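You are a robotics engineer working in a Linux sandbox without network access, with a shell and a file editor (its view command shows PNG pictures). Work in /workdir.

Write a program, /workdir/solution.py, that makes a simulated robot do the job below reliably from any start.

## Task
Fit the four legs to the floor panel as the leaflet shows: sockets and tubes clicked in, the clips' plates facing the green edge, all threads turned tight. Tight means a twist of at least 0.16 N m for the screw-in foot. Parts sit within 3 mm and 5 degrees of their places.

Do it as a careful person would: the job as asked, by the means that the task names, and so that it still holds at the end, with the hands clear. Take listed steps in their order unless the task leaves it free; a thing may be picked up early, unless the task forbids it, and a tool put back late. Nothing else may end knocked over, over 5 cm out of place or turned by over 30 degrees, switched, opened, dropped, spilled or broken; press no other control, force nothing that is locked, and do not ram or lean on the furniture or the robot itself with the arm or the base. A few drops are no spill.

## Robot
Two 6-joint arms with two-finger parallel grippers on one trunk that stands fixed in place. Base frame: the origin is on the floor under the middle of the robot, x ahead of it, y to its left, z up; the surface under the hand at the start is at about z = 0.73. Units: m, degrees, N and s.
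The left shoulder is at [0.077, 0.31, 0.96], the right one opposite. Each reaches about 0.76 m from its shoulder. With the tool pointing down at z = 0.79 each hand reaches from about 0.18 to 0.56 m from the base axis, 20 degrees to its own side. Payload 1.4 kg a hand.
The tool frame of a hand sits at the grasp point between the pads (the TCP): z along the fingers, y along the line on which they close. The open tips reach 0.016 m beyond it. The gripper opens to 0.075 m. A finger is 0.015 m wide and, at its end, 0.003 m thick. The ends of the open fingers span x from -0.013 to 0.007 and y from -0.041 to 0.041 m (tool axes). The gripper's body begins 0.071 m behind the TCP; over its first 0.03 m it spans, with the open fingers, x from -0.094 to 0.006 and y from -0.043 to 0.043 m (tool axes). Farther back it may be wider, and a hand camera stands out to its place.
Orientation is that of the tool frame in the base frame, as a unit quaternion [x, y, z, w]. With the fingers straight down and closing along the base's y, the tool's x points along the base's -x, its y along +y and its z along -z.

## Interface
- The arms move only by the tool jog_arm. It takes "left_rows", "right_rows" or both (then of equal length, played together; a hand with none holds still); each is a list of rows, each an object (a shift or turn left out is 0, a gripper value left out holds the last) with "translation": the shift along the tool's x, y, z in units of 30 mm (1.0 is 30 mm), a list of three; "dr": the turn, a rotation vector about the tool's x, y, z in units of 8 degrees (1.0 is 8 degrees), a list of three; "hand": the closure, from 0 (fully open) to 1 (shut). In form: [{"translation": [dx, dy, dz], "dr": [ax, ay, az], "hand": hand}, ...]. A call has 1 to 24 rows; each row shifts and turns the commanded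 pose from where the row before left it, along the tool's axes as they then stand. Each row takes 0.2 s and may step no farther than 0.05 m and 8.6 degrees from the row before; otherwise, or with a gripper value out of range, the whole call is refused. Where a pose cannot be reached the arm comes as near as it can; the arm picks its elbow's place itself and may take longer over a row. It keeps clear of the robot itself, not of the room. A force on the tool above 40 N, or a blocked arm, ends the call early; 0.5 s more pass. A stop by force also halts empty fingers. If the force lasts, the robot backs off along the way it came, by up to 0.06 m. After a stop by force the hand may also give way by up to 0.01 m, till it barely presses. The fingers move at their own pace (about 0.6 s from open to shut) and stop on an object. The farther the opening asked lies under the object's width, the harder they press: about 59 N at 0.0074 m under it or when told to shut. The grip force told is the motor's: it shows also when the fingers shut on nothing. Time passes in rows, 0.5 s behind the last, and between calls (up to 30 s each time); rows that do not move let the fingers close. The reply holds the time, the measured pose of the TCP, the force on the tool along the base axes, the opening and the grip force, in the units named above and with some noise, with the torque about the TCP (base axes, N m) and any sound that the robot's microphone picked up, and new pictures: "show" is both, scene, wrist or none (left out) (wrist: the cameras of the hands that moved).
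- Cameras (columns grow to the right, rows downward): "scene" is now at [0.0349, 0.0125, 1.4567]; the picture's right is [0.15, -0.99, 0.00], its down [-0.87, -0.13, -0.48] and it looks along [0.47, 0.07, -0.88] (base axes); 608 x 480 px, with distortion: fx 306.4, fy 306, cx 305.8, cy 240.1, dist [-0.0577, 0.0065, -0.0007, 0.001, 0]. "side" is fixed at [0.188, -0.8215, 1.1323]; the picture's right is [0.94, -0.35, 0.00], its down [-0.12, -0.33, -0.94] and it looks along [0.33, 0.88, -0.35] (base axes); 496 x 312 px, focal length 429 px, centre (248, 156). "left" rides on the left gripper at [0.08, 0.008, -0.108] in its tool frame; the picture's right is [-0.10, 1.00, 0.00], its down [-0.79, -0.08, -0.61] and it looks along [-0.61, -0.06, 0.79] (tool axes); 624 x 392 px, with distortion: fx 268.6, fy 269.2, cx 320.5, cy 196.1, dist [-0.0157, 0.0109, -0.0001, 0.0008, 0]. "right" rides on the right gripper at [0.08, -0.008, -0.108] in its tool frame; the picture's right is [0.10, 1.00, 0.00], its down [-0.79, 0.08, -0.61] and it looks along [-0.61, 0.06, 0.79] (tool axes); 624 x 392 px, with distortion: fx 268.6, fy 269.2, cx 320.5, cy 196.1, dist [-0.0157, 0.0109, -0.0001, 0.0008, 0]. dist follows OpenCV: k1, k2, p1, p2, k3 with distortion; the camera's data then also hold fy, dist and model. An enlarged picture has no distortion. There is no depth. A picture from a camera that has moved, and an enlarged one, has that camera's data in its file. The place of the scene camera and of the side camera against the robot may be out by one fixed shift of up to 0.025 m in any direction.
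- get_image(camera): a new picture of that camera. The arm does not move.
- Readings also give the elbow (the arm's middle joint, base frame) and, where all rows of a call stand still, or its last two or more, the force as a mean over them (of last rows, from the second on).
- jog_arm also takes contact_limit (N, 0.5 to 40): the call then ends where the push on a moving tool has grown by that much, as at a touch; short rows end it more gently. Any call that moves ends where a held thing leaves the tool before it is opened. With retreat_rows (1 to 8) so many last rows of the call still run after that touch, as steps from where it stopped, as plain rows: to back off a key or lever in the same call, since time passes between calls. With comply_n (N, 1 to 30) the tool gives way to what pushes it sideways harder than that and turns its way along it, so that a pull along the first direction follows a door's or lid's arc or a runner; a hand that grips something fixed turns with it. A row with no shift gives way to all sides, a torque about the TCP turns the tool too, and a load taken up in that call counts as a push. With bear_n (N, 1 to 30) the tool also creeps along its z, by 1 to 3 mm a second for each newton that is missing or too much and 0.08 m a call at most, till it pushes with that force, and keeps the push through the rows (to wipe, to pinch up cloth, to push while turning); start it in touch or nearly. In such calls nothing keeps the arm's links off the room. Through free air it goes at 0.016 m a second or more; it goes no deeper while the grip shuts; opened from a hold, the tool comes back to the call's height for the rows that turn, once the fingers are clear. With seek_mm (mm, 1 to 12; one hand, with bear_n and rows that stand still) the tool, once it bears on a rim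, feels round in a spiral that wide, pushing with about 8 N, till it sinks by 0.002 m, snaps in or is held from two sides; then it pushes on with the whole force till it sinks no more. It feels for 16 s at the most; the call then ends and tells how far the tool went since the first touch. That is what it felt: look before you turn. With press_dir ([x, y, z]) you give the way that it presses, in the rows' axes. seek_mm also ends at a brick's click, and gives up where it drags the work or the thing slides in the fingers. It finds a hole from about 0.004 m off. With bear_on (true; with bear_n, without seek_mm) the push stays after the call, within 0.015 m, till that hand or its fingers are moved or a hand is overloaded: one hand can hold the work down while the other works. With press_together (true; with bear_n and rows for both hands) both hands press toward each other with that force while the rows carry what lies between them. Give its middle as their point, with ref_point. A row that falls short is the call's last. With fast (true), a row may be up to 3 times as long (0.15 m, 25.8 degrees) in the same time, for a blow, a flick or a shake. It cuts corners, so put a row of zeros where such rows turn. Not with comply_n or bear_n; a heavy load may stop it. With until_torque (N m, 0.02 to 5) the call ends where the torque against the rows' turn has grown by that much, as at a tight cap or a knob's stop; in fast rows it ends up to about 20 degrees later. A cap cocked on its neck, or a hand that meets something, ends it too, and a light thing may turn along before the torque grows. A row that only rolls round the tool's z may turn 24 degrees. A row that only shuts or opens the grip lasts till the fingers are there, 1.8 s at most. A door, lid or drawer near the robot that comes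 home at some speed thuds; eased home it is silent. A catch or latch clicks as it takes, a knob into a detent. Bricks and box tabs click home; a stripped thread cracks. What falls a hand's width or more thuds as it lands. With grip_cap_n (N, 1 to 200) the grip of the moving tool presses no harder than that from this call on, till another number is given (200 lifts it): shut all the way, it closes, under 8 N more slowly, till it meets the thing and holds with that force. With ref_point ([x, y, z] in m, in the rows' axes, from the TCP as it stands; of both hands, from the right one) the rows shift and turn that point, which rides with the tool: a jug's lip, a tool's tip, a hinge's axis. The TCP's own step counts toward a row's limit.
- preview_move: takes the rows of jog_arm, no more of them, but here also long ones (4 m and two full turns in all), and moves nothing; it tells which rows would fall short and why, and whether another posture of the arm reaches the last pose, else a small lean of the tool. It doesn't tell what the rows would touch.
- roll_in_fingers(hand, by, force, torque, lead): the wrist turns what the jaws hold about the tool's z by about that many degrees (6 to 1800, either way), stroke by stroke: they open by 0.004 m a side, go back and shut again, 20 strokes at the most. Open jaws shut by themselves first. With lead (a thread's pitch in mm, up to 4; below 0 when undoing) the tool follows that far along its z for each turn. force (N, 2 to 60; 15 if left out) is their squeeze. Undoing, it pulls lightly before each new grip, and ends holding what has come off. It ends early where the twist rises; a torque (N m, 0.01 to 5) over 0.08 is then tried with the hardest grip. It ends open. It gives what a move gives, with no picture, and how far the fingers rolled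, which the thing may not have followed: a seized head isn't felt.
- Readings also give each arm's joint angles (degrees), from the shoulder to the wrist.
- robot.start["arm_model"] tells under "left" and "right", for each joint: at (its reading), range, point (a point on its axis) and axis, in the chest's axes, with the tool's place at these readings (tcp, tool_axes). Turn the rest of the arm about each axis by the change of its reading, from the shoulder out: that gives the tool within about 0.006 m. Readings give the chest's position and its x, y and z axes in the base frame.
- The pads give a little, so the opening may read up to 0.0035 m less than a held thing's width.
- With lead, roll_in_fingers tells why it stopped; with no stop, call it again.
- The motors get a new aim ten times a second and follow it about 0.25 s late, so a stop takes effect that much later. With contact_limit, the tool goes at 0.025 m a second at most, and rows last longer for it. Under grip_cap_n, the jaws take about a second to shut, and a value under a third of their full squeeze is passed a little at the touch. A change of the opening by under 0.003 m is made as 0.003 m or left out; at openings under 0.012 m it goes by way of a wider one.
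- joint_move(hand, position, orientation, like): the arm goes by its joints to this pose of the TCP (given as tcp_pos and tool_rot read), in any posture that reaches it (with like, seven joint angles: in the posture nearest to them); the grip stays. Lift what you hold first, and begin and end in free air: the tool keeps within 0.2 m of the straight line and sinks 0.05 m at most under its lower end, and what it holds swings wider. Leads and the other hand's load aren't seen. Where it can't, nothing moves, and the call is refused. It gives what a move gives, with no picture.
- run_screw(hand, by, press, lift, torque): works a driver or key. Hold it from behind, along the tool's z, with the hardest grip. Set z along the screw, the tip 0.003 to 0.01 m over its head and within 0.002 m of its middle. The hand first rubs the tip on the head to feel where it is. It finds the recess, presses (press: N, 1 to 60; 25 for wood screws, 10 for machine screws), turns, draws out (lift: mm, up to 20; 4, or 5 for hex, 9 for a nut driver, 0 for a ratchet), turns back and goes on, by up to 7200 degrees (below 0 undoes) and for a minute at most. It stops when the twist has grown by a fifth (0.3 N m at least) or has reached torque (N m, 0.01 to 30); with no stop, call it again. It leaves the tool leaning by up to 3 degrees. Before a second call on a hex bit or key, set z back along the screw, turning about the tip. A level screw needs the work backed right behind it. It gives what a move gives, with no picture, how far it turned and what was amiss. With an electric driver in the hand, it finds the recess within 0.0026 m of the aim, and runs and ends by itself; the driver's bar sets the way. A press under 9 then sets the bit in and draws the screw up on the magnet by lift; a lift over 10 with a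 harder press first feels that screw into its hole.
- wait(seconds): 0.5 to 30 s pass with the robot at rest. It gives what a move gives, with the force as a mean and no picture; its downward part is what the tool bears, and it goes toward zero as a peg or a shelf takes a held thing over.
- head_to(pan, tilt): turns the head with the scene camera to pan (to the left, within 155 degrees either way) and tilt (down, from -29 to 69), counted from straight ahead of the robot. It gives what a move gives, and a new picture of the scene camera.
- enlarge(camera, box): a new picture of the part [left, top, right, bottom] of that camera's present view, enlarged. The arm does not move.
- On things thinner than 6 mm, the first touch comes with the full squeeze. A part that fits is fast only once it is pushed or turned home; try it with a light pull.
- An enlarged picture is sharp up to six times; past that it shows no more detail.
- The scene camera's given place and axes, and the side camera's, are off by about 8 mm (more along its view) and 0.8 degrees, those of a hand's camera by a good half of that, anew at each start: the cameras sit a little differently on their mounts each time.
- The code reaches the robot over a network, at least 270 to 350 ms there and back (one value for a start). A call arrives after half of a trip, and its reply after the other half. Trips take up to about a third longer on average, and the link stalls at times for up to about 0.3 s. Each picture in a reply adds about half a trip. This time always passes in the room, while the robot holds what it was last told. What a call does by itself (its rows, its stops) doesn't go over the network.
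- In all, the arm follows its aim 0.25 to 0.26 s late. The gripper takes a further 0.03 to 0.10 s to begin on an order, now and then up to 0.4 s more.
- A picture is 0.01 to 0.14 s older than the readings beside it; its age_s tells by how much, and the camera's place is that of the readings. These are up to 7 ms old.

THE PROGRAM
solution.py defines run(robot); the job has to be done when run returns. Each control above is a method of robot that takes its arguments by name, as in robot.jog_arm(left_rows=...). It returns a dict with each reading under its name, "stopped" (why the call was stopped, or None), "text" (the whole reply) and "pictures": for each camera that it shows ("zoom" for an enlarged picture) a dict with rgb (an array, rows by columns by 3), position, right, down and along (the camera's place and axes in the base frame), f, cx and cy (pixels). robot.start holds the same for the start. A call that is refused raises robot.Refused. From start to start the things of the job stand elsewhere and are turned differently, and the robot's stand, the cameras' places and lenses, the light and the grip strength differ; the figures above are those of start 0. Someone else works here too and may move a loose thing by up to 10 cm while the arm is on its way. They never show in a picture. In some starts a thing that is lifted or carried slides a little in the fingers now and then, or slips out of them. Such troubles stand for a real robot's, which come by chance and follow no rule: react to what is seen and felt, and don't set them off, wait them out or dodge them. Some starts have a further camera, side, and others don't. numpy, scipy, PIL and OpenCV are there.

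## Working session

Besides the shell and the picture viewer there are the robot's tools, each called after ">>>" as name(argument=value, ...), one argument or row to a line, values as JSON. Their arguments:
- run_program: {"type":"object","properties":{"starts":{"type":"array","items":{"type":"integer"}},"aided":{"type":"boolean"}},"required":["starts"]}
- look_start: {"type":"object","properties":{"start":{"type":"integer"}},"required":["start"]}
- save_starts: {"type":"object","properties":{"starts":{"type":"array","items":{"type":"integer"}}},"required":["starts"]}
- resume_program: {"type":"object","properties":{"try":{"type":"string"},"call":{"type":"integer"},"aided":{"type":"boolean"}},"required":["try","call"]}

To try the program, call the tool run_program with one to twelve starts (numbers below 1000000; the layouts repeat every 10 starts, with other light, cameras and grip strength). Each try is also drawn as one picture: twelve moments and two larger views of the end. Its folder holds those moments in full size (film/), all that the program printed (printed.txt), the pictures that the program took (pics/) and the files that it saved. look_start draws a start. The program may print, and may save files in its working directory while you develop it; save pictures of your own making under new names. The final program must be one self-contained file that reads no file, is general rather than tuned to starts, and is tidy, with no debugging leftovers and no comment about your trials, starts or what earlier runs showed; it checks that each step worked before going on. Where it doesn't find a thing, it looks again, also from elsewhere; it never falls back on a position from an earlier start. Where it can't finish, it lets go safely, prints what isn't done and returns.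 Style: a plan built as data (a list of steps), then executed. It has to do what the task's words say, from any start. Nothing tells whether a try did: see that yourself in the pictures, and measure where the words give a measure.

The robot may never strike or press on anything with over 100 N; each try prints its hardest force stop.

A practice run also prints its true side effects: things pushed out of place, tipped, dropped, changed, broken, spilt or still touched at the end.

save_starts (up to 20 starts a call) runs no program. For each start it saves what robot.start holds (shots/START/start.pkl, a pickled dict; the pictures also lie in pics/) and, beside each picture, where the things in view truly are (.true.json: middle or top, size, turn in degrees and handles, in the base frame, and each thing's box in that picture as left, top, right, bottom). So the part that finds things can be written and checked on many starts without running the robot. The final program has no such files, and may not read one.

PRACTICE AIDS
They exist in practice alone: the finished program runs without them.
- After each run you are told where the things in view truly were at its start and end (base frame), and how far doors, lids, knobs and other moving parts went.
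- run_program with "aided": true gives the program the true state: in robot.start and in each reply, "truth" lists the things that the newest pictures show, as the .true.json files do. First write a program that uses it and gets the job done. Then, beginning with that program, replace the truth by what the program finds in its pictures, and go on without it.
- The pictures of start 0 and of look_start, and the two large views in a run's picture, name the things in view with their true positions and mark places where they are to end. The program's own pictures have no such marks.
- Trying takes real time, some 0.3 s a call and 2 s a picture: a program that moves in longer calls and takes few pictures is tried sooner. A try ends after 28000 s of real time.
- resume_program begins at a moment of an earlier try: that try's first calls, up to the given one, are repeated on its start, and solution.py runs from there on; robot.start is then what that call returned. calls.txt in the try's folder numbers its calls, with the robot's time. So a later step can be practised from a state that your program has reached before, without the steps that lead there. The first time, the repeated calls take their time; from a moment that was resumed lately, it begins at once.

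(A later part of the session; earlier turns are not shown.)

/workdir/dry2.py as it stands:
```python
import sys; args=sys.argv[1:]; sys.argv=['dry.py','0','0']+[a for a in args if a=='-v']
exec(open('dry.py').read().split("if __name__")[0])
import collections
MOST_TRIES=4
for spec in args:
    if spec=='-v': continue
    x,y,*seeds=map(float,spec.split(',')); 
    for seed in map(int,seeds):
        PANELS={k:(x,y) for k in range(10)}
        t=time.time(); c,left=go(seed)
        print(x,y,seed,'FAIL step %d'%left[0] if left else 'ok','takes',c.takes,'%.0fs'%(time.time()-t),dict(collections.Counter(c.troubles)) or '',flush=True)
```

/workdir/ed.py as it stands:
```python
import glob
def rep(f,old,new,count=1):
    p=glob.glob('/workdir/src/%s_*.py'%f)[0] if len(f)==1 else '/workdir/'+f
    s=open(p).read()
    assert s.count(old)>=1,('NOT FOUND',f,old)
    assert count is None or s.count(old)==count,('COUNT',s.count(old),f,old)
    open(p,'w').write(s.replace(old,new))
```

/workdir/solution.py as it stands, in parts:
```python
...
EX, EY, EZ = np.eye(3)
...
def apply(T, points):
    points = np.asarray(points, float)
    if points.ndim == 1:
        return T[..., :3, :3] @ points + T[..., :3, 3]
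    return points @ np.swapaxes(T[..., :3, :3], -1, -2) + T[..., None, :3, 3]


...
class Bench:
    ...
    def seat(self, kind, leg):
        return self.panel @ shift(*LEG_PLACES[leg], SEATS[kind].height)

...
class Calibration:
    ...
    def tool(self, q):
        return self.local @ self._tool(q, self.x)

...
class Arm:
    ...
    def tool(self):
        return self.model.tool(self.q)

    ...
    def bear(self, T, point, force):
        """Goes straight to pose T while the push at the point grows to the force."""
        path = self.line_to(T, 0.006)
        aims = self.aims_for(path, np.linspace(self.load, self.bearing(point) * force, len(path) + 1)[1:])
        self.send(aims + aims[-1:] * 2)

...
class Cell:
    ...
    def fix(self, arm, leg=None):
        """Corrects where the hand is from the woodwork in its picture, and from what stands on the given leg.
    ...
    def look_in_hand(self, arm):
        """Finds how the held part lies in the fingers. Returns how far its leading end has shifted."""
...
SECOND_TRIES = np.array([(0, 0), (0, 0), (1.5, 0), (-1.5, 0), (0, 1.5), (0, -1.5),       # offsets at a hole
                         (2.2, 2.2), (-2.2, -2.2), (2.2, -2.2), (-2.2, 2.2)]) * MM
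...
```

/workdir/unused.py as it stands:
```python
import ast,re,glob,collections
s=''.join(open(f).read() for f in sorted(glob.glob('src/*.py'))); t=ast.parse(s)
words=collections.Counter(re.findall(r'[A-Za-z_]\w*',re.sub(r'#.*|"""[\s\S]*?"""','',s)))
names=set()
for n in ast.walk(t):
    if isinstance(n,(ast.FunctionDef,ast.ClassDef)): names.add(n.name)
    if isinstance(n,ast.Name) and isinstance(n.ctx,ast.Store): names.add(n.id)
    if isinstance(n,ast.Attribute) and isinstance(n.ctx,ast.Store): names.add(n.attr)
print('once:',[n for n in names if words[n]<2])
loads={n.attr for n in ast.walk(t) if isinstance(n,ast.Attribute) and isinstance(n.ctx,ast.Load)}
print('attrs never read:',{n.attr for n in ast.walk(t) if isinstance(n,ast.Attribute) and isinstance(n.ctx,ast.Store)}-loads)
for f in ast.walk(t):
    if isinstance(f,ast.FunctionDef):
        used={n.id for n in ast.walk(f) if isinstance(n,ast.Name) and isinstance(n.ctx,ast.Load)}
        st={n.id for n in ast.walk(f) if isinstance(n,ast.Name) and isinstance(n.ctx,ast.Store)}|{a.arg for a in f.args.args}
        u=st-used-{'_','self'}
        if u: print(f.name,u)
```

```bash
cd /workdir; cat src/e_arm.py
```

```text
# --------------------------------------------------------------------------------------
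# One arm: where it truly is, and how to move it
# --------------------------------------------------------------------------------------

STIFFNESS = np.array([80, 80, 80, 10, 10, 10.0])    # N m / rad
USUAL_LAG = np.array([[0.35, 1.4, 0.7, 0.7, 0.55, 0.55], [0.35, 1.05, 0.7, 0.6, 0.55, 0.55]]) * DEG     # back, forth
ROW_SHIFT, ROW_TURN = 0.048, 8.3 * DEG


class Trouble(Exception):
    """A step went wrong; what is known of the bench may be out of date."""


class Blocked(Trouble):
    """An arm has given up pushing."""


class Hemmed(Trouble):
    """An arm may not aim any farther beyond the work, and so cannot push harder."""


class Calibration:
    """The true poses of the tool and its camera for given joint readings, learnt from the camera's fixes.

    The unknowns are the pose of the robot's base, an offset for each joint and the camera's mount.
    """
    PRIOR = np.concatenate([[0.015] * 3, np.radians([0.5, 0.5, 1]), np.radians([0.7, 1, 1, 3, 3, 3]),
                            [0.005] * 3, [0.45 * DEG] * 3])
    PLAY = spread(0.8 * MM, 0.2)                    # what the model leaves unexplained

    def __init__(self, side, base, mount):
        self.side, self.base, self.mount = side, base, mount
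        self.x = np.zeros(18)
        self.covariance = np.diag(self.PRIOR ** 2)
        self.fixes = []
        self.mount_fix = None
        self.local = np.eye(4)

    def _tool(self, q, x):
        return nudged(self.base, x[:6]) @ forward(self.side, q + x[6:12])

    def _camera(self, q, x):
        return self._tool(q, x) @ nudged(self.mount, x[12:])

    def tool(self, q):
        return self.local @ self._tool(q, self.x)

    def camera(self, q):
        return self.local @ self._camera(q, self.x)

    def lens(self):
        """The camera's pose in the tool's frame."""
        return nudged(self.mount, self.x[12:])

    def joints(self, T):
        q, room = solve_joints(self.side, inverse(self.local @ nudged(self.base, self.x[:6])) @ T)
        q = q - self.x[6:12]
        return q, np.minimum(room, np.minimum(q - JOINT_LOW, JOINT_HIGH - q).min(-1))

    def skeleton(self, q):
        points, _, T = chain(self.side, q + self.x[6:12])
        base = self.local @ nudged(self.base, self.x[:6])
        return apply(base, points), base @ T

    def doubt(self, q, pivot):
        """Covariance of the camera's pose, as a shift of the pivot and a turn about it."""
        camera = self._camera(q, self.x)
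        J = np.stack([mismatch(camera, self._camera(q, self.x + 1e-5 * e), pivot) for e in np.eye(18)], 1) / 1e-5
        return J @ self.covariance @ J.T + self.PLAY

    def learn_mount(self, lens, covariance):
        self.mount_fix = (lens, np.linalg.cholesky(np.linalg.inv(covariance)).T)
        self._solve()

    def learn(self, q, camera, pivot, covariance):
        self.fixes = self.fixes[:6] + self.fixes[6:][-24:]
        self.fixes.append((q, camera, pivot, np.linalg.cholesky(np.linalg.inv(covariance + 3 * self.PLAY)).T))
        self._solve()
        rest = mismatch(self._camera(q, self.x), camera, pivot)
        self.local = turned_about(np.eye(4), pivot, 3 * self.PLAY @ np.linalg.solve(3 * self.PLAY + covariance, rest))

    def _solve(self):
        fixes = [np.array(column) for column in zip(*self.fixes)]

        def errors(x):
            out = [x / self.PRIOR]
            if self.mount_fix:
                lens, weight = self.mount_fix
                out.append(weight @ mismatch(nudged(self.mount, x[12:]), lens, np.zeros(3)))
            if fixes:
                q, cameras, pivots, weights = fixes
                e = (weights @ mismatch(self._camera(q, x), cameras, pivots)[..., None])[..., 0]
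                out.append((e * trust[:, None]).ravel())
            return np.concatenate(out)

        trust = np.ones(len(self.fixes))
        for _ in range(3):
            now = errors(self.x)
            J = np.stack([errors(self.x + 1e-6 * e) - now for e in np.eye(18)], 1) / 1e-6
            self.covariance = np.linalg.inv(J.T @ J)
            self.x = self.x - self.covariance @ J.T @ now
            if len(trust) > 3:
                trust = 1 / np.hypot(1, norm(errors(self.x)[-6 * len(trust):].reshape(-1, 6), axis=1) / trust / 4)


class Arm:
    """Moves one arm. The joints are soft and stick, so each aim leads the wanted angle by the friction's lag."""

    def __init__(self, robot, side, base):
        self.robot, self.side = robot, side
        self.q = self.width = self.picture = None
        self._read(robot.start)
        mount = inverse(forward(side, self.q)) @ stated_camera(robot.start["pictures"][side])
        self.model = Calibration(side, base, mount)
        self.aim, self.goal = self.q.copy(), self.q.copy()
        self.drag = np.zeros(6)                     # the way each joint last moved
        self.lag = USUAL_LAG.copy()
        self.load = np.zeros(6)                     # joint torques that press on the work
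        self.opening = OPEN
        self.held, self.grip = None, None           # the part in the fingers and its pose in the tool's frame
        self.clicked = False                        # whether a part has been heard to snap in
        self.adrift = np.inf                        # calls since the aim was exactly the robot's commanded pose

    def _read(self, reply):
        j, m = np.radians(reply[f"{self.side}_joint angles"]), MIRROR[self.side]
        q = np.array([m * j[0], j[1], j[3], j[4], m * (j[5] - np.pi / 2), m * j[6]])
        miss = reply[f"{self.side}_tcp_pos"] - forward(self.side, q)[:3, 3]
        q[:3] += np.linalg.lstsq(jacobian(self.side, q)[:3, :3], miss, rcond=0.02)[0]
        self.q, self.width = q, reply[f"{self.side}_width"]
        self.picture = reply.get("pictures", {}).get(self.side)

    @property
    def tool(self):
        return self.model.tool(self.q)

    @property
    def wanted(self):
        return self.model.tool(self.goal)

    def balls(self, q, width=None, loaded=True):
        """Centres and radii of the balls that make up the arm, its hand and what it holds."""
        joints, T = self.model.skeleton(q)
        hand = hand_balls(self.width if width is None else width)
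        if self.held and loaded:
            part = PART_BALLS[self.held.kind]
            hand = np.concatenate([hand, np.column_stack([apply(self.grip, part[:, :3]), part[:, 3]])])
        links, radii = link_balls(joints)
        return np.concatenate([apply(T, hand[:, :3]), links], -2), np.concatenate([hand[:, 3], radii])

    def jump(self, q):
        """Goes to joint angles q by the robot's own planner; this also makes the commanded pose known again."""
        T = forward(self.side, q)
        self._read(self.robot.joint_move(hand=self.side, position=T[:3, 3].tolist(),
                                         orientation=Rotation.from_matrix(T[:3, :3]).as_quat().tolist()))
        self._rest_at(q, adrift=0)

    def _rest_at(self, q, adrift):
        self.aim, self.goal = q.copy(), q.copy()
        self.drag, self.load, self.adrift = np.zeros(6), np.zeros(6), adrift

    def _rows(self, aims, openings):
        rows, last = [], self.aim
        for aim, opening in zip(aims, openings):
            for count in itertools.count(1):
                between_aims = np.linspace(last, aim, count + 1)
                poses = forward(self.side, between_aims)
                steps = between(poses[:-1], poses[1:])
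                if norm(steps[:, :3], axis=1).max() < ROW_SHIFT and norm(steps[:, 3:], axis=1).max() < ROW_TURN:
                    break
            rows += [(a, {"translation": (s[:3] / 0.03).tolist(), "dr": (s[3:] / (8 * DEG)).tolist(),
                          "hand": float(np.clip(1 - opening / OPEN, 0, 1))}) for a, s in zip(between_aims[1:], steps)]
            last = aim
        return rows

    def send(self, aims, openings=None, show=False, **options):
        """Plays joint aims as rows. Raises Trouble, with the arm at rest, where the robot ends the call early."""
        rows = self._rows(aims, [self.opening] * len(aims) if openings is None else openings)
        calls = np.array_split(np.arange(len(rows)), -(-len(rows) // 24))
        for call in calls:
            extra = {"show": "wrist"} if show and call is calls[-1] else {}
            reply = self.robot.jog_arm(**{f"{self.side}_rows": [rows[i][1] for i in call]}, **extra, **options)
            self._read(reply)
            self.adrift += 1
            way = [self.aim] + [rows[i][0] for i in call]
            self.aim, self.opening = way[-1], OPEN * (1 - rows[call[-1]][1]["hand"])
            self.clicked |= any(word in str(reply.get("heard")) for word in ("snap", "click"))
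            short = [str(value) for key, value in reply.items() if "out of reach" in key]
            lack = short and re.search(r"row (\d+).*short by ([\d.]+) m", short[0])
            if lack and self.load.any() and not reply["stopped"]:
                a, b = way[int(lack[1]) - 1:int(lack[1]) + 1]
                length = norm(between(forward(self.side, a), forward(self.side, b))[:3])
                self.aim, self.adrift = b + (a - b) * min(float(lack[2]) / max(length, MM), 1), np.inf
                raise Hemmed(f"the {self.side} arm stopped: {short[0]}")
            if reply["stopped"] or short:
                self._rest_at(self.q, adrift=np.inf)
                why = reply["stopped"] or short[0]
                raise (Blocked if "blocked" in why else Trouble)(f"the {self.side} arm stopped: {why}")

    def _weight(self, q):
        """The shoulder's friction grows with the reach."""
        reach = 0.264 * np.sin(q[1]) + 0.252 * np.sin(q[1] + q[2] - 14 * DEG)
        return np.array([1, np.clip(reach / 0.4, 0.4, 1.5), 1, 1, 1, 1])

    def _lead(self, q):
        back, forth = self.lag * self._weight(q)
        return (forth - back) / 2 + (forth + back) / 2 * self.drag

    def aims_for(self, path, loads=None):
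        """Joint aims that take the arm along a path of joint angles, with the given joint torques on the work."""
        aims = []
        for i, q in enumerate(path):
            self.drag = np.clip(self.drag + (q - self.goal) / (0.04 * DEG), -1, 1)
            self.goal = np.array(q)
            self.load = self.load if loads is None else loads[i]
            aims.append(q + self._lead(q) + self.load / STIFFNESS)
        return aims

    def follow(self, path, rest=2, **options):
        aims = self.aims_for(path)
        self.send(aims + aims[-1:] * rest, **options)

    def _learn_lag(self, before):
        """After a slow move in free air: the lag of each joint that was driven is what it still trails by."""
        for j in np.flatnonzero(abs(self.drag) == 1):
            way = int(self.drag[j] > 0)
            trail = (self.aim[j] - self.q[j]) * self.drag[j] / self._weight(self.q)[j]
            moved = (self.q[j] - before[j]) * self.drag[j] > 0.12 * DEG
            if moved or trail > self.lag[way, j]:
                self.lag[way, j] += 0.4 * np.clip(trail - self.lag[way, j], -0.6 * DEG, 0.6 * DEG)
        self.lag = np.clip(self.lag, 0.4 * USUAL_LAG, 2 * USUAL_LAG)

    def nudge(self, step):
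        """Moves the joints by a small step from where they are; those with none are left slack."""
        before = self.q
        self.goal, self.drag = self.q + step, np.sign(step)
        self.follow([self.goal])
        self._learn_lag(before)

    def line_to(self, T, step=0.012, partly=False):
        """Joint angles along the straight way from the wanted pose to pose T, or partly: as far as it can be gone."""
        start = self.wanted
        way = between(start, T)
        count = int(max(norm(way[:3]), norm(way[3:]) * 0.15) / step) + 1
        q, room = self.model.joints(np.array([nudged(start, way * (i + 1) / count) for i in range(count)]))
        if partly:
            return np.concatenate([[self.goal], q[:np.append(room > 0, False).argmin()]])
        if room.min() < 0:
            raise Trouble(f"the {self.side} arm cannot reach that far")
        return q

    def glide(self, T, step=0.012, partly=False, **options):
        self.follow(self.line_to(T, step, partly), **options)

    def rise(self, height, **options):
        """Goes straight up, as far as it can."""
        self.glide(shift(0, 0, height) @ self.wanted, partly=True, **options)

    def draw_back(self, distance, **options):
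        """Draws the hand back along its fingers, as far as it can."""
        self.glide(self.wanted @ shift(0, 0, -distance), 0.008, partly=True, **options)

    def point_jacobian(self, q, point):
        """How a point in the tool's frame moves in the board's frame with each joint (3, 6)."""
        return (apply(self.model.tool(q + 1e-5 * np.eye(6)), point) - apply(self.model.tool(q), point)).T / 1e-5

    def settle(self, T, point=PAD, within=1.5 * MM, above=0.0, tries=2):
        """Brings a point in the tool's frame to its place at pose T, in free air.

        With above, it stops that much short, so that the shoulder alone will lower it there. The big joints slip
        too far at a time, so the last of the error is taken up by the wrist. Returns the error that is left.
        """
        q, room = self.model.joints(T)
        if room < 0:
            raise Trouble(f"the {self.side} arm cannot reach that far")
        J = self.point_jacobian(q, point)
        level = (np.eye(3) - np.outer(J[:, 1] / J[2, 1], EZ))[:2] if above else np.eye(3)[:2]
        q[1] += above / J[2, 1]
        for attempt in range(tries + 1):
            step = q - self.q
            miss, sunk, turned = level @ J @ step, J[2] @ step, norm(between(self.tool, self.model.tool(q))[3:])
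            if attempt == tries or (norm(miss) < within and abs(sunk) < max(2.5 * MM, within) and turned < 1.3 * DEG):
                break
            if abs(sunk) < 2 * MM and abs(step[1:3]).max() < 1.2 * DEG and turned < 1.0 * DEG:
                step[1:3] = 0
            step *= abs(step) > np.array([0.3, 0.2, 0.3, 0, 0, 0.7]) * DEG
            step[3:5] += np.linalg.lstsq(level @ J[:, 3:5], miss - level @ J @ step, rcond=0.1)[0].clip(-DEG, DEG)
            step[3:5] *= abs(step[3:5]) * norm(J[:, 3:5], axis=0) > 0.5 * within
            self.nudge(step)
        return norm(miss)

    def lower(self, point, z):
        """Lowers a point in the tool's frame to height z by the shoulder alone, so that no other joint slips."""
        step = np.eye(6)[1] * (z - apply(self.tool, point)[2]) / self.point_jacobian(self.q, point)[2, 1]
        self.goal, self.drag = self.q.copy(), np.zeros(6)
        self.follow(self.q + np.linspace(0.25, 1, 4)[:, None] * step)

    def bearing(self, point):
        """The joint torques with which a point in the tool's frame presses down by one newton."""
        return -self.point_jacobian(self.goal, point)[2]

    def bear(self, T, point, force):
        """Goes straight to pose T while the push at the point grows to the force."""
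        path = self.line_to(T, 0.006)
        aims = self.aims_for(path, np.linspace(self.load, self.bearing(point) * force, len(path) + 1)[1:])
        self.send(aims + aims[-1:] * 2)

    def push(self, point, forces):
        """Presses down at the point with one force after the other, a row each."""
        self.send(self.aims_for([self.goal] * len(forces), np.outer(forces, self.bearing(point))))

    def twist(self):
        """The clockwise torque on what the fingers hold, from how far the joints trail; side loads are weighed out."""
        J = jacobian(self.side, self.q)
        loads = np.diag([3, 3, 3.9, 0.25, 0.25, 10]) ** 2
        friction = np.diag([0.25, 1, 0.7, 0.05, 0.05, 0.03]) ** 2
        return -np.linalg.solve(J.T @ loads @ J + friction, J.T @ loads[:, 5]) @ (STIFFNESS * (self.goal - self.q))

    def relax(self):
        """Takes all load off the joints, so that nothing springs when the fingers open."""
        for _ in range(2 if self.load.any() else 1):
            self.load = np.zeros(6)
            self.nudge(np.zeros(6))

    def grasp(self, opening, force=200):
        """Moves the fingers, with the arm at rest."""
        self.send([self.aim] * 3, [opening] * 3, grip_cap_n=force)
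```

```bash
cd /workdir; python - <<'E'
from ed import rep
rep('h','''    arm.clicked = False
    for offset in SECOND_TRIES:
''','''    arm.clicked, blind_tries = False, 0
    for offset in SECOND_TRIES:
''')
rep('h','''        cell.look_in_hand(arm)
        cell.fix(arm, leg)
        tip = apply(arm.grip, EZ * seat.tip)
''','''        cell.look_in_hand(arm)
        blind_tries += not cell.fix(arm, leg)
        tip = apply(arm.grip, EZ * seat.tip)
''')
rep('h','''        arm.bear(tool(seat.depth + 0.015), tip, 0.0)
''','''        arm.bear(tool(seat.depth + 0.015), tip, 0.0)
        if blind_tries > 3:                         # in this grasp the camera sees too little of the panel
            break
''')
E
cat src/*.py > solution.py; python -m py_compile solution.py && echo ok; awk 'length>120' solution.py | wc -l; python unused.py; diff solution.py data/solution_v5.py; cp solution.py data/solution_v6.py; grep -n -i "truth\|debug\|open(\|pickle\|start[0-9]\| run 0" solution.py | head; timeout 500 python dry2.py .476,-.04,1
```

```text
ok
0
once: ['run', '__call__']
attrs never read: set()
set_up {'dither'}
make_room {'dither'}
inspect {'dither'}
edges {'eye'}
edges {'eye'}
2248c2248
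<     arm.clicked, blind_tries = False, 0
---
>     arm.clicked = False
2258c2258
<         blind_tries += not cell.fix(arm, leg)
---
>         cell.fix(arm, leg)
2271,2272d2270
<         if blind_tries > 3:                         # in this grasp the camera sees too little of the panel
<             break
0.476 -0.04 1 ok takes 20 7s 
```

>>> run_program(
  starts=[5010,5121,5232,5343,5454,5565,5676,5787,5898,5909],
)

```text
start 5010: the program ran to its end; ended at 1723 s after 845 calls; force stops 0; side effects: none; picture: runs/036_start5010/film.png
truly, at the start (base frame, m): plinth clip middle [0.548, 0.525, 0.748], turned -30.0 degrees; plinth clip middle [0.54, 0.411, 0.748], turned 80.0 degrees; leg socket middle [0.313, 0.47, 0.758], turned 45.0 degrees; leg tube middle [0.311, -0.254, 0.755], turned 59.0 degrees; screw-in foot middle [0.607, -0.288, 0.758], turned 6.0 degrees; leg socket middle [0.443, 0.547, 0.757], turned 16.0 degrees; leg tube middle [0.47, -0.36, 0.753], turned -77.0 degrees; screw-in foot middle [0.481, -0.151, 0.76], turned 19.0 degrees; leg socket middle [0.552, 0.335, 0.757], turned 29.0 degrees; leg tube middle [0.474, -0.223, 0.786], turned 79.0 degrees; screw-in foot middle [0.615, -0.158, 0.758], turned -42.0 degrees; leg socket middle [0.424, 0.312, 0.758], turned -166.0 degrees; leg tube middle [0.311, -0.006, 0.755], turned 15.0 degrees; screw-in foot middle [0.292, -0.107, 0.758], turned -24.0 degrees; leg kit board middle [0.475, 0.11, 0.747], turned -90.0 degrees; unit floor panel middle [0.476, 0.11, 0.748], turned -90.0 degrees
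truly, at the end (base frame, m): plinth clip middle [0.402, 0.011, 0.792], turned -90.0 degrees; plinth clip middle [0.403, 0.211, 0.792], turned -90.0 degrees; leg socket middle [0.41, 0.211, 0.765], turned 43.0 degrees; leg tube middle [0.409, 0.011, 0.809], turned 143.0 degrees; screw-in foot middle [0.409, 0.011, 0.854], turned 46.0 degrees; leg socket middle [0.56, 0.21, 0.765], turned -29.0 degrees; leg tube middle [0.41, 0.211, 0.809], turned -78.0 degrees; screw-in foot middle [0.56, 0.21, 0.854], turned 158.0 degrees; leg socket middle [0.409, 0.011, 0.765], turned -16.0 degrees; leg tube middle [0.559, 0.01, 0.809], turned 123.0 degrees; screw-in foot middle [0.41, 0.211, 0.854], turned -2.0 degrees; leg socket middle [0.559, 0.01, 0.765], turned 165.0 degrees; leg tube middle [0.56, 0.21, 0.809], turned -111.0 degrees; screw-in foot middle [0.559, 0.01, 0.854], turned 16.0 degrees
truly, parts that move: way bar (green end pushed in: it drives in; red: o slides from -5 (shut) to 5 (open) mm: 5 at the start, 5 to 5 on the way, 5 at the end; electric cross screwdriver shaft turns from 0 (shut) to 360 (open) degrees: -0 at the start, -0 to -0 on the way, -0 at the end
All four legs are fitted.

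start 5121: the program ran to its end; ended at 1734 s after 849 calls; force stops 0; side effects: none; picture: runs/036_start5121/film.png
truly, at the start (base frame, m): plinth clip middle [0.593, 0.348, 0.748], turned -61.0 degrees; plinth clip middle [0.528, 0.166, 0.748], turned 126.0 degrees; leg socket middle [0.509, 0.372, 0.757], turned 93.0 degrees; leg tube middle [0.39, -0.434, 0.755], turned 163.0 degrees; screw-in foot middle [0.321, -0.413, 0.758], turned 86.0 degrees; leg socket middle [0.361, 0.158, 0.758], turned -83.0 degrees; leg tube middle [0.485, -0.256, 0.755], turned 168.0 degrees; screw-in foot middle [0.432, -0.334, 0.758], turned -159.0 degrees; leg socket middle [0.298, 0.312, 0.757], turned 123.0 degrees; leg tube middle [0.581, -0.481, 0.755], turned 85.0 degrees; screw-in foot middle [0.463, -0.473, 0.759], turned -44.0 degrees; leg socket middle [0.344, 0.393, 0.757], turned -177.0 degrees; leg tube middle [0.643, -0.368, 0.755], turned 43.0 degrees; screw-in foot middle [0.633, -0.277, 0.758], turned 147.0 degrees; leg kit board middle [0.475, -0.04, 0.747], turned -90.0 degrees; unit floor panel middle [0.476, -0.04, 0.748], turned -90.0 degrees
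truly, at the end (base frame, m): plinth clip middle [0.401, -0.14, 0.792], turned -90.0 degrees; plinth clip middle [0.404, 0.06, 0.792], turned -91.0 degrees; leg socket middle [0.562, 0.058, 0.765], turned 57.0 degrees; leg tube middle [0.558, -0.142, 0.809], turned -104.0 degrees; screw-in foot middle [0.408, -0.14, 0.854], turned 134.0 degrees; leg socket middle [0.558, -0.142, 0.765], turned -49.0 degrees; leg tube middle [0.562, 0.058, 0.809], turned -178.0 degrees; screw-in foot middle [0.412, 0.06, 0.854], turned -111.0 degrees; leg socket middle [0.412, 0.06, 0.765], turned 83.0 degrees; leg tube middle [0.408, -0.14, 0.809], turned -58.0 degrees; screw-in foot middle [0.558, -0.142, 0.854], turned 44.0 degrees; leg socket middle [0.408, -0.14, 0.765], turned 99.0 degrees; leg tube middle [0.412, 0.06, 0.809], turned -170.0 degrees; screw-in foot middle [0.562, 0.058, 0.854], turned 177.0 degrees
truly, parts that move: way bar (green end pushed in: it drives in; red: o slides from -5 (shut) to 5 (open) mm: 5 at the start, 5 to 5 on the way, 5 at the end; electric cross screwdriver shaft turns from 0 (shut) to 360 (open) degrees: -0 at the start, -0 to -0 on the way, -0 at the end
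All four legs are fitted.

start 5232: the program ran to its end; ended at 1802 s after 885 calls; force stops 0; side effects: none; picture: runs/036_start5232/film.png
truly, at the start (base frame, m): plinth clip middle [0.636, 0.397, 0.748], turned -3.0 degrees; plinth clip middle [0.707, 0.329, 0.748], turned -3.0 degrees; leg socket middle [0.499, 0.461, 0.758], turned 10.0 degrees; leg tube middle [0.359, 0.122, 0.755], turned 16.0 degrees; screw-in foot middle [0.344, -0.122, 0.758], turned -130.0 degrees; leg socket middle [0.426, 0.249, 0.758], turned -1.0 degrees; leg tube middle [0.661, -0.291, 0.755], turned 2.0 degrees; screw-in foot middle [0.494, -0.411, 0.749], turned 35.0 degrees; leg socket middle [0.345, 0.416, 0.757], turned -127.0 degrees; leg tube middle [0.381, -0.301, 0.755], turned 94.0 degrees; screw-in foot middle [0.617, -0.356, 0.762], turned -72.0 degrees; leg socket middle [0.528, 0.252, 0.758], turned 107.0 degrees; leg tube middle [0.397, -0.349, 0.755], turned 88.0 degrees; screw-in foot middle [0.53, -0.172, 0.76], turned 162.0 degrees; leg kit board middle [0.525, 0.06, 0.747], turned -90.0 degrees; unit floor panel middle [0.526, 0.06, 0.748], turned -90.0 degrees
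truly, at the end (base frame, m): plinth clip middle [0.454, -0.04, 0.792], turned -94.0 degrees; plinth clip middle [0.454, 0.159, 0.792], turned -90.0 degrees; leg socket middle [0.459, -0.04, 0.765], turned -65.0 degrees; leg tube middle [0.611, 0.158, 0.809], turned -137.0 degrees; screw-in foot middle [0.611, 0.158, 0.854], turned -90.0 degrees; leg socket middle [0.609, -0.042, 0.765], turned -18.0 degrees; leg tube middle [0.461, 0.16, 0.809], turned 155.0 degrees; screw-in foot middle [0.459, -0.04, 0.854], turned 79.0 degrees; leg socket middle [0.461, 0.16, 0.765], turned -167.0 degrees; leg tube middle [0.609, -0.042, 0.809], turned -108.0 degrees; screw-in foot middle [0.609, -0.042, 0.854], turned -44.0 degrees; leg socket middle [0.611, 0.158, 0.765], turned 155.0 degrees; leg tube middle [0.459, -0.04, 0.809], turned 149.0 degrees; screw-in foot middle [0.461, 0.16, 0.854], turned 178.0 degrees
truly, parts that move: way bar (green end pushed in: it drives in; red: o slides from -5 (shut) to 5 (open) mm: 5 at the start, 5 to 5 on the way, 5 at the end
All four legs are fitted.

start 5343: the program ran to its end; ended at 1835 s after 909 calls; force stops 0; side effects: none; picture: runs/036_start5343/film.png
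truly, at the start (base frame, m): plinth clip middle [0.577, 0.494, 0.748], turned 9.0 degrees; plinth clip middle [0.39, 0.533, 0.748], turned 134.0 degrees; leg socket middle [0.334, 0.458, 0.758], turned -2.0 degrees; leg tube middle [0.299, -0.101, 0.755], turned -32.0 degrees; screw-in foot middle [0.621, -0.29, 0.758], turned 72.0 degrees; leg socket middle [0.38, 0.36, 0.76], turned -90.0 degrees; leg tube middle [0.4, -0.336, 0.755], turned 49.0 degrees; screw-in foot middle [0.47, -0.105, 0.758], turned -43.0 degrees; leg socket middle [0.47, 0.45, 0.76], turned -90.0 degrees; leg tube middle [0.295, 0.039, 0.755], turned -54.0 degrees; screw-in foot middle [0.402, -0.274, 0.758], turned -170.0 degrees; leg socket middle [0.462, 0.307, 0.758], turned -69.0 degrees; leg tube middle [0.594, -0.158, 0.755], turned 154.0 degrees; screw-in foot middle [0.322, -0.269, 0.758], turned 93.0 degrees; leg kit board middle [0.475, 0.11, 0.747], turned -90.0 degrees; unit floor panel middle [0.476, 0.11, 0.748], turned -90.0 degrees
truly, at the end (base frame, m): plinth clip middle [0.404, 0.011, 0.792], turned -94.0 degrees; plinth clip middle [0.405, 0.211, 0.792], turned -91.0 degrees; leg socket middle [0.412, 0.211, 0.765], turned -43.0 degrees; leg tube middle [0.41, 0.011, 0.809], turned 144.0 degrees; screw-in foot middle [0.412, 0.211, 0.854], turned 126.0 degrees; leg socket middle [0.562, 0.209, 0.765], turned -110.0 degrees; leg tube middle [0.56, 0.009, 0.809], turned 140.0 degrees; screw-in foot middle [0.56, 0.009, 0.854], turned -59.0 degrees; leg socket middle [0.41, 0.011, 0.765], turned -155.0 degrees; leg tube middle [0.562, 0.209, 0.809], turned -124.0 degrees; screw-in foot middle [0.41, 0.011, 0.854], turned -141.0 degrees; leg socket middle [0.56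, 0.009, 0.765], turned -47.0 degrees; leg tube middle [0.412, 0.211, 0.809], turned 166.0 degrees; screw-in foot middle [0.562, 0.209, 0.854], turned 148.0 degrees
truly, parts that move: way bar (green end pushed in: it drives in; red: o slides from -5 (shut) to 5 (open) mm: 5 at the start, 5 to 5 on the way, 5 at the end; electric cross screwdriver shaft turns from 0 (shut) to 360 (open) degrees: -0 at the start, -0 to -0 on the way, -0 at the end
All four legs are fitted.

start 5454: the program ran to its end; ended at 1552 s after 956 calls; force stops 0; side effects: none; picture: runs/036_start5454/film.png
truly, at the start (base frame, m): plinth clip middle [0.579, 0.376, 0.748], turned -3.0 degrees; plinth clip middle [0.609, 0.092, 0.748], turned -115.0 degrees; leg socket middle [0.28, 0.289, 0.758], turned 148.0 degrees; leg tube middle [0.439, -0.163, 0.786], turned -69.0 degrees; screw-in foot middle [0.564, -0.216, 0.758], turned 175.0 degrees; leg socket middle [0.504, 0.279, 0.757], turned -49.0 degrees; leg tube middle [0.439, -0.229, 0.755], turned -177.0 degrees; screw-in foot middle [0.301, -0.326, 0.758], turned -169.0 degrees; leg socket middle [0.386, 0.253, 0.758], turned -159.0 degrees; leg tube middle [0.541, -0.152, 0.755], turned 160.0 degrees; screw-in foot middle [0.244, -0.101, 0.758], turned -155.0 degrees; leg socket middle [0.386, 0.496, 0.757], turned -66.0 degrees; leg tube middle [0.604, -0.025, 0.755], turned -155.0 degrees; screw-in foot middle [0.489, -0.447, 0.749], turned 24.0 degrees; leg kit board middle [0.425, 0.06, 0.747], turned -90.0 degrees; electric cross screwdriver middle [0.679, -0.168, 0.889], turned -90.0 degrees
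truly, at the end (base frame, m): 
truly, parts that move: way bar (green end pushed in: it drives in; red: o slides from -5 (shut) to 5 (open) mm: 5 at the start, 5 to 5 on the way, 5 at the end; electric cross screwdriver shaft turns from 0 (shut) to 360 (open) degrees: -0 at the start, -0 to -0 on the way, -0 at the end
While trying to click in the tube of leg 4: the hand has no room for that grasp.
While trying to click in the tube of leg 4: the left arm stopped: stopped in row 8 (left hand): the held thing left the tool; the commanded pose is now the measured one.
While trying to screw in the foot of leg 2 till it is tight: the left arm stopped: stopped in row 1 (left hand): the held thing left the tool; the commanded pose is now the measured one.
While trying to screw in the foot of leg 2 till it is tight: the panel is not to be made out.
While trying to screw in the foot of leg 2 till it is tight: the panel is not to be made out.
While trying to screw in the foot of leg 2 till it is tight: the panel is not to be made out.
While trying to screw in the foot of leg 2 till it is tight: the panel is not to be made out.
While trying to screw in the foot of leg 2 till it is tight: the panel is not to be made out.
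While trying to screw in the foot of leg 2 till it is tight: the panel is not to be made out.
While trying to screw in the foot of leg 2 till it is tight: the panel is not to be made out.
Not done: screw in the foot of leg 2 till it is tight; screw in the foot of leg 3 till it is tight; screw in the foot of leg 4 till it is tight; park the hands and inspect the work.

start 5565: the program ran to its end; ended at 1776 s after 848 calls; force stops 0; side effects: none; picture: runs/036_start5565/film.png
truly, at the start (base frame, m): plinth clip middle [0.558, 0.422, 0.748], turned 162.0 degrees; plinth clip middle [0.421, 0.437, 0.748], turned -14.0 degrees; leg socket middle [0.279, 0.412, 0.758], turned -158.0 degrees; leg tube middle [0.239, -0.27, 0.755], turned -15.0 degrees; screw-in foot middle [0.598, -0.291, 0.758], turned 82.0 degrees; leg socket middle [0.542, 0.232, 0.757], turned 115.0 degrees; leg tube middle [0.447, -0.441, 0.755], turned 54.0 degrees; screw-in foot middle [0.351, -0.348, 0.757], turned 26.0 degrees; leg socket middle [0.251, 0.292, 0.757], turned -128.0 degrees; leg tube middle [0.559, -0.416, 0.755], turned 56.0 degrees; screw-in foot middle [0.263, -0.346, 0.758], turned -158.0 degrees; leg socket middle [0.466, 0.213, 0.758], turned 179.0 degrees; leg tube middle [0.438, -0.205, 0.755], turned -173.0 degrees; screw-in foot middle [0.38, -0.442, 0.758], turned -14.0 degrees; leg kit board middle [0.425, 0.01, 0.747], turned -90.0 degrees; unit floor panel middle [0.426, 0.01, 0.748], turned -90.0 degrees
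truly, at the end (base frame, m): plinth clip middle [0.354, 0.111, 0.792], turned -90.0 degrees; plinth clip middle [0.354, -0.09, 0.792], turned -89.0 degrees; leg socket middle [0.36, -0.09, 0.765], turned 62.0 degrees; leg tube middle [0.51, 0.109, 0.809], turned 155.0 degrees; screw-in foot middle [0.51, 0.109, 0.854], turned 116.0 degrees; leg socket middle [0.51, 0.109, 0.765], turned 102.0 degrees; leg tube middle [0.36, 0.11, 0.809], turned 96.0 degrees; screw-in foot middle [0.36, 0.11, 0.854], turned -35.0 degrees; leg socket middle [0.36, 0.11, 0.765], turned -156.0 degrees; leg tube middle [0.36, -0.09, 0.809], turned 58.0 degrees; screw-in foot middle [0.36, -0.09, 0.854], turned -113.0 degrees; leg socket middle [0.51, -0.091, 0.765], turned 151.0 degrees; leg tube middle [0.51, -0.091, 0.809], turned -119.0 degrees; screw-in foot middle [0.51, -0.091, 0.854], turned 36.0 degrees
truly, parts that move: way bar (green end pushed in: it drives in; red: o slides from -5 (shut) to 5 (open) mm: 5 at the start, 5 to 5 on the way, 5 at the end; electric cross screwdriver shaft turns from 0 (shut) to 360 (open) degrees: -0 at the start, -0 to -0 on the way, -0 at the end
All four legs are fitted.

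start 5676: the program ran to its end; ended at 2328 s after 1109 calls; force stops 0; side effects: none; picture: runs/036_start5676/film.png
truly, at the start (base frame, m): plinth clip middle [0.546, 0.524, 0.748], turned 63.0 degrees; plinth clip middle [0.661, 0.188, 0.748], turned -61.0 degrees; leg socket middle [0.289, 0.23, 0.757], turned -93.0 degrees; leg tube middle [0.596, -0.166, 0.755], turned -70.0 degrees; screw-in foot middle [0.305, -0.273, 0.758], turned -63.0 degrees; leg socket middle [0.296, 0.339, 0.757], turned 8.0 degrees; leg tube middle [0.381, -0.323, 0.755], turned 107.0 degrees; screw-in foot middle [0.488, -0.223, 0.757], turned -51.0 degrees; leg socket middle [0.379, 0.539, 0.757], turned -111.0 degrees; leg tube middle [0.636, -0.27, 0.755], turned -32.0 degrees; screw-in foot middle [0.577, -0.366, 0.75], turned -173.0 degrees; leg socket middle [0.63, 0.475, 0.757], turned 22.0 degrees; leg tube middle [0.299, -0.103, 0.755], turned 8.0 degrees; screw-in foot middle [0.455, -0.425, 0.749], turned 14.0 degrees
truly, at the end (base frame, m): plinth clip middle [0.406, 0.212, 0.792], turned -89.0 degrees; plinth clip middle [0.408, 0.012, 0.792], turned -89.0 degrees; leg socket middle [0.414, 0.012, 0.765], turned -102.0 degrees; leg tube middle [0.414, 0.012, 0.809], turned 133.0 degrees; screw-in foot middle [0.563, 0.213, 0.854], turned 0.0 degrees; leg socket middle [0.563, 0.213, 0.765], turned -49.0 degrees; leg tube middle [0.563, 0.213, 0.809], turned -44.0 degrees; screw-in foot middle [0.414, 0.012, 0.854], turned -167.0 degrees; leg socket middle [0.564, 0.013, 0.765], turned 160.0 degrees; leg tube middle [0.413, 0.212, 0.809], turned -132.0 degrees; screw-in foot middle [0.564, 0.013, 0.854], turned -70.0 degrees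; leg socket middle [0.413, 0.212, 0.765], turned -44.0 degrees; leg tube middle [0.564, 0.013, 0.809], turned -170.0 degrees; screw-in foot middle [0.413, 0.212, 0.854], turned 41.0 degrees
truly, parts that move: way bar (green end pushed in: it drives in; red: o slides from -5 (shut) to 5 (open) mm: 5 at the start, 5 to 5 on the way, 5 at the end; electric cross screwdriver shaft turns from 0 (shut) to 360 (open) degrees: -0 at the start, -0 to -0 on the way, -0 at the end
While trying to click in the tube of leg 3: the right arm stopped: stopped in row 5 (right hand): the held thing left the tool; the commanded pose is now the measured one.
While trying to screw in the foot of leg 1 till it is tight: the fingers have not shut on the foot as they should.
All four legs are fitted.

start 5787: the program ran to its end; ended at 1891 s after 897 calls; force stops 0; side effects: none; picture: runs/036_start5787/film.png
truly, at the start (base frame, m): plinth clip middle [0.568, 0.32, 0.748], turned -86.0 degrees; plinth clip middle [0.658, 0.146, 0.748], turned -27.0 degrees; leg socket middle [0.317, 0.218, 0.758], turned -122.0 degrees; leg tube middle [0.634, -0.482, 0.755], turned -13.0 degrees; screw-in foot middle [0.564, -0.534, 0.758], turned 8.0 degrees; leg socket middle [0.299, 0.309, 0.757], turned 167.0 degrees; leg tube middle [0.354, -0.451, 0.755], turned -160.0 degrees; screw-in foot middle [0.31, -0.306, 0.758], turned 108.0 degrees; leg socket middle [0.548, 0.167, 0.757], turned -18.0 degrees; leg tube middle [0.428, -0.534, 0.755], turned -52.0 degrees; screw-in foot middle [0.607, -0.336, 0.758], turned -65.0 degrees; leg socket middle [0.448, 0.34, 0.757], turned -21.0 degrees; leg tube middle [0.478, -0.416, 0.786], turned 105.0 degrees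; screw-in foot middle [0.308, -0.388, 0.758], turned -16.0 degrees; leg kit board middle [0.475, -0.09, 0.747], turned -90.0 degrees; unit floor panel middle [0.476, -0.09, 0.748], turned -90.0 degrees
truly, at the end (base frame, m): plinth clip middle [0.403, -0.191, 0.792], turned -92.0 degrees; plinth clip middle [0.402, 0.009, 0.792], turned -90.0 degrees; leg socket middle [0.558, -0.191, 0.765], turned 179.0 degrees; leg tube middle [0.409, 0.009, 0.809], turned 176.0 degrees; screw-in foot middle [0.559, 0.009, 0.854], turned 63.0 degrees; leg socket middle [0.409, 0.009, 0.765], turned 126.0 degrees; leg tube middle [0.559, 0.009, 0.809], turned 24.0 degrees; screw-in foot middle [0.408, -0.191, 0.854], turned 125.0 degrees; leg socket middle [0.408, -0.191, 0.765], turned -79.0 degrees; leg tube middle [0.408, -0.191, 0.809], turned -131.0 degrees; screw-in foot middle [0.409, 0.009, 0.854], turned -21.0 degrees; leg socket middle [0.559, 0.009, 0.765], turned -61.0 degrees; leg tube middle [0.558, -0.191, 0.809], turned 136.0 degrees; screw-in foot middle [0.558, -0.191, 0.854], turned 39.0 degrees
truly, parts that move: way bar (green end pushed in: it drives in; red: o slides from -5 (shut) to 5 (open) mm: 5 at the start, 5 to 5 on the way, 5 at the end; electric cross screwdriver shaft turns from 0 (shut) to 360 (open) degrees: -0 at the start, -0 to -0 on the way, -0 at the end
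All four legs are fitted.

start 5898: the program ran to its end; ended at 1866 s after 884 calls; force stops 0; side effects: none; picture: runs/036_start5898/film.png
truly, at the start (base frame, m): plinth clip middle [0.564, 0.353, 0.748], turned -70.0 degrees; plinth clip middle [0.625, 0.219, 0.748], turned 156.0 degrees; leg socket middle [0.315, 0.279, 0.757], turned 92.0 degrees; leg tube middle [0.306, 0.017, 0.755], turned -29.0 degrees; screw-in foot middle [0.535, -0.215, 0.762], turned -90.0 degrees; leg socket middle [0.545, 0.435, 0.757], turned 106.0 degrees; leg tube middle [0.302, -0.094, 0.755], turned 150.0 degrees; screw-in foot middle [0.375, -0.384, 0.758], turned 133.0 degrees; leg socket middle [0.649, 0.341, 0.757], turned -57.0 degrees; leg tube middle [0.488, -0.3, 0.755], turned -179.0 degrees; screw-in foot middle [0.481, -0.512, 0.749], turned 103.0 degrees; leg socket middle [0.302, 0.203, 0.757], turned -87.0 degrees; leg tube middle [0.554, -0.429, 0.755], turned -78.0 degrees; screw-in foot middle [0.616, -0.289, 0.758], turned 165.0 degrees; unit floor panel middle [0.476, 0.01, 0.748], turned -90.0 degrees; leg kit board middle [0.475, 0.01, 0.747], turned -90.0 degrees
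truly, at the end (base frame, m): plinth clip middle [0.403, -0.09, 0.792], turned -90.0 degrees; plinth clip middle [0.405, 0.11, 0.792], turned -88.0 degrees; leg socket middle [0.41, -0.09, 0.765], turned 82.0 degrees; leg tube middle [0.56, 0.109, 0.809], turned -148.0 degrees; screw-in foot middle [0.41, -0.09, 0.854], turned -135.0 degrees; leg socket middle [0.56, 0.109, 0.765], turned 70.0 degrees; leg tube middle [0.56, -0.091, 0.809], turned 141.0 degrees; screw-in foot middle [0.56, -0.091, 0.854], turned 168.0 degrees; leg socket middle [0.41, 0.11, 0.765], turned -58.0 degrees; leg tube middle [0.41, 0.11, 0.809], turned -168.0 degrees; screw-in foot middle [0.41, 0.11, 0.854], turned -80.0 degrees; leg socket middle [0.56, -0.091, 0.765], turned -132.0 degrees; leg tube middle [0.41, -0.09, 0.809], turned -81.0 degrees; screw-in foot middle [0.56, 0.109, 0.854], turned -126.0 degrees
truly, parts that move: way bar (green end pushed in: it drives in; red: o slides from -5 (shut) to 5 (open) mm: 5 at the start, 5 to 5 on the way, 5 at the end; electric cross screwdriver shaft turns from 0 (shut) to 360 (open) degrees: -0 at the start, -0 to -0 on the way, -0 at the end
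All four legs are fitted.

start 5909: the program ran to its end; ended at 1780 s after 861 calls; force stops 0; side effects: none; picture: runs/036_start5909/film.png
truly, at the start (base frame, m): plinth clip middle [0.565, 0.453, 0.748], turned -68.0 degrees; plinth clip middle [0.249, 0.315, 0.748], turned 130.0 degrees; leg socket middle [0.269, 0.455, 0.758], turned -153.0 degrees; leg tube middle [0.542, -0.264, 0.755], turned 176.0 degrees; screw-in foot middle [0.277, -0.242, 0.758], turned 6.0 degrees; leg socket middle [0.572, 0.35, 0.757], turned 121.0 degrees; leg tube middle [0.505, -0.367, 0.752], turned -73.0 degrees; screw-in foot middle [0.367, -0.349, 0.758], turned -162.0 degrees; leg socket middle [0.419, 0.513, 0.757], turned -173.0 degrees; leg tube middle [0.554, -0.186, 0.755], turned -138.0 degrees; screw-in foot middle [0.598, -0.107, 0.758], turned -12.0 degrees; leg socket middle [0.473, 0.427, 0.758], turned 17.0 degrees; leg tube middle [0.238, -0.03, 0.755], turned -40.0 degrees; screw-in foot middle [0.422, -0.214, 0.758], turned -5.0 degrees
truly, at the end (base frame, m): plinth clip middle [0.354, 0.011, 0.792], turned -88.0 degrees; plinth clip middle [0.352, 0.21, 0.792], turned -89.0 degrees; leg socket middle [0.36, 0.01, 0.765], turned -120.0 degrees; leg tube middle [0.51, 0.21, 0.809], turned -115.0 degrees; screw-in foot middle [0.51, 0.21, 0.854], turned 65.0 degrees; leg socket middle [0.36, 0.21, 0.765], turned 103.0 degrees; leg tube middle [0.51, 0.01, 0.809], turned 141.0 degrees; screw-in foot middle [0.51, 0.01, 0.854], turned -118.0 degrees; leg socket middle [0.51, 0.21, 0.765], turned 138.0 degrees; leg tube middle [0.36, 0.01, 0.809], turned -91.0 degrees; screw-in foot middle [0.36, 0.21, 0.854], turned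 44.0 degrees; leg socket middle [0.51, 0.01, 0.765], turned -26.0 degrees; leg tube middle [0.36, 0.21, 0.809], turned 112.0 degrees; screw-in foot middle [0.36, 0.01, 0.854], turned -5.0 degrees
truly, parts that move: way bar (green end pushed in: it drives in; red: o slides from -5 (shut) to 5 (open) mm: 5 at the start, 5 to 5 on the way, 5 at the end; electric cross screwdriver shaft turns from 0 (shut) to 360 (open) degrees: -0 at the start, -0 to -0 on the way, -0 at the end
All four legs are fitted.
```

```bash
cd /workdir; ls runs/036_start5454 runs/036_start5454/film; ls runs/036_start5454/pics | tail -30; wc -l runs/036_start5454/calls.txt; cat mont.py
```

```text
runs/036_start5454:
calls.txt
film
film.png
pics
printed.txt
solution.py

runs/036_start5454/film:
00_0s.png
01_85s.png
02_179s.png
03_447s.png
04_721s.png
05_993s.png
06_1347s.png
07_1406s.png
08_1454s.png
09_1495s.png
10_1524s.png
11_1552s.png
985_zoom.json
985_zoom.png
986_zoom.json
986_zoom.png
987_zoom.json
987_zoom.png
988_zoom.json
988_zoom.png
989_zoom.json
989_zoom.png
990_zoom.json
990_zoom.png
991_zoom.json
991_zoom.png
992_zoom.json
992_zoom.png
993_zoom.json
993_zoom.png
994_zoom.json
994_zoom.png
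995_zoom.json
995_zoom.png
996_zoom.json
996_zoom.png
997_zoom.json
997_zoom.png
998_scene.json
998_scene.png
999_zoom.json
999_zoom.png
956 runs/036_start5454/calls.txt
import sys
from PIL import Image, ImageDraw
def mont(items,out,W=420,H=265,cols=4):
    im=Image.new('RGB',(W*cols,H*(-(-len(items)//cols))))
    for i,(d,n) in enumerate(items):
        a=Image.open('runs/%s/pics/%s.png'%(d,n)).convert('RGB'); a.thumbnail((W,H)); a=a.point(lambda v:int(255*(v/255)**.7)); im.paste(a,((i%cols)*W,(i//cols)*H)); ImageDraw.Draw(im).text(((i%cols)*W+4,(i//cols)*H+4),n,fill=(255,255,0))
    im.save(out)
if __name__=='__main__': mont([(sys.argv[1],n) for n in sys.argv[2:]],'/tmp/m.png')
```

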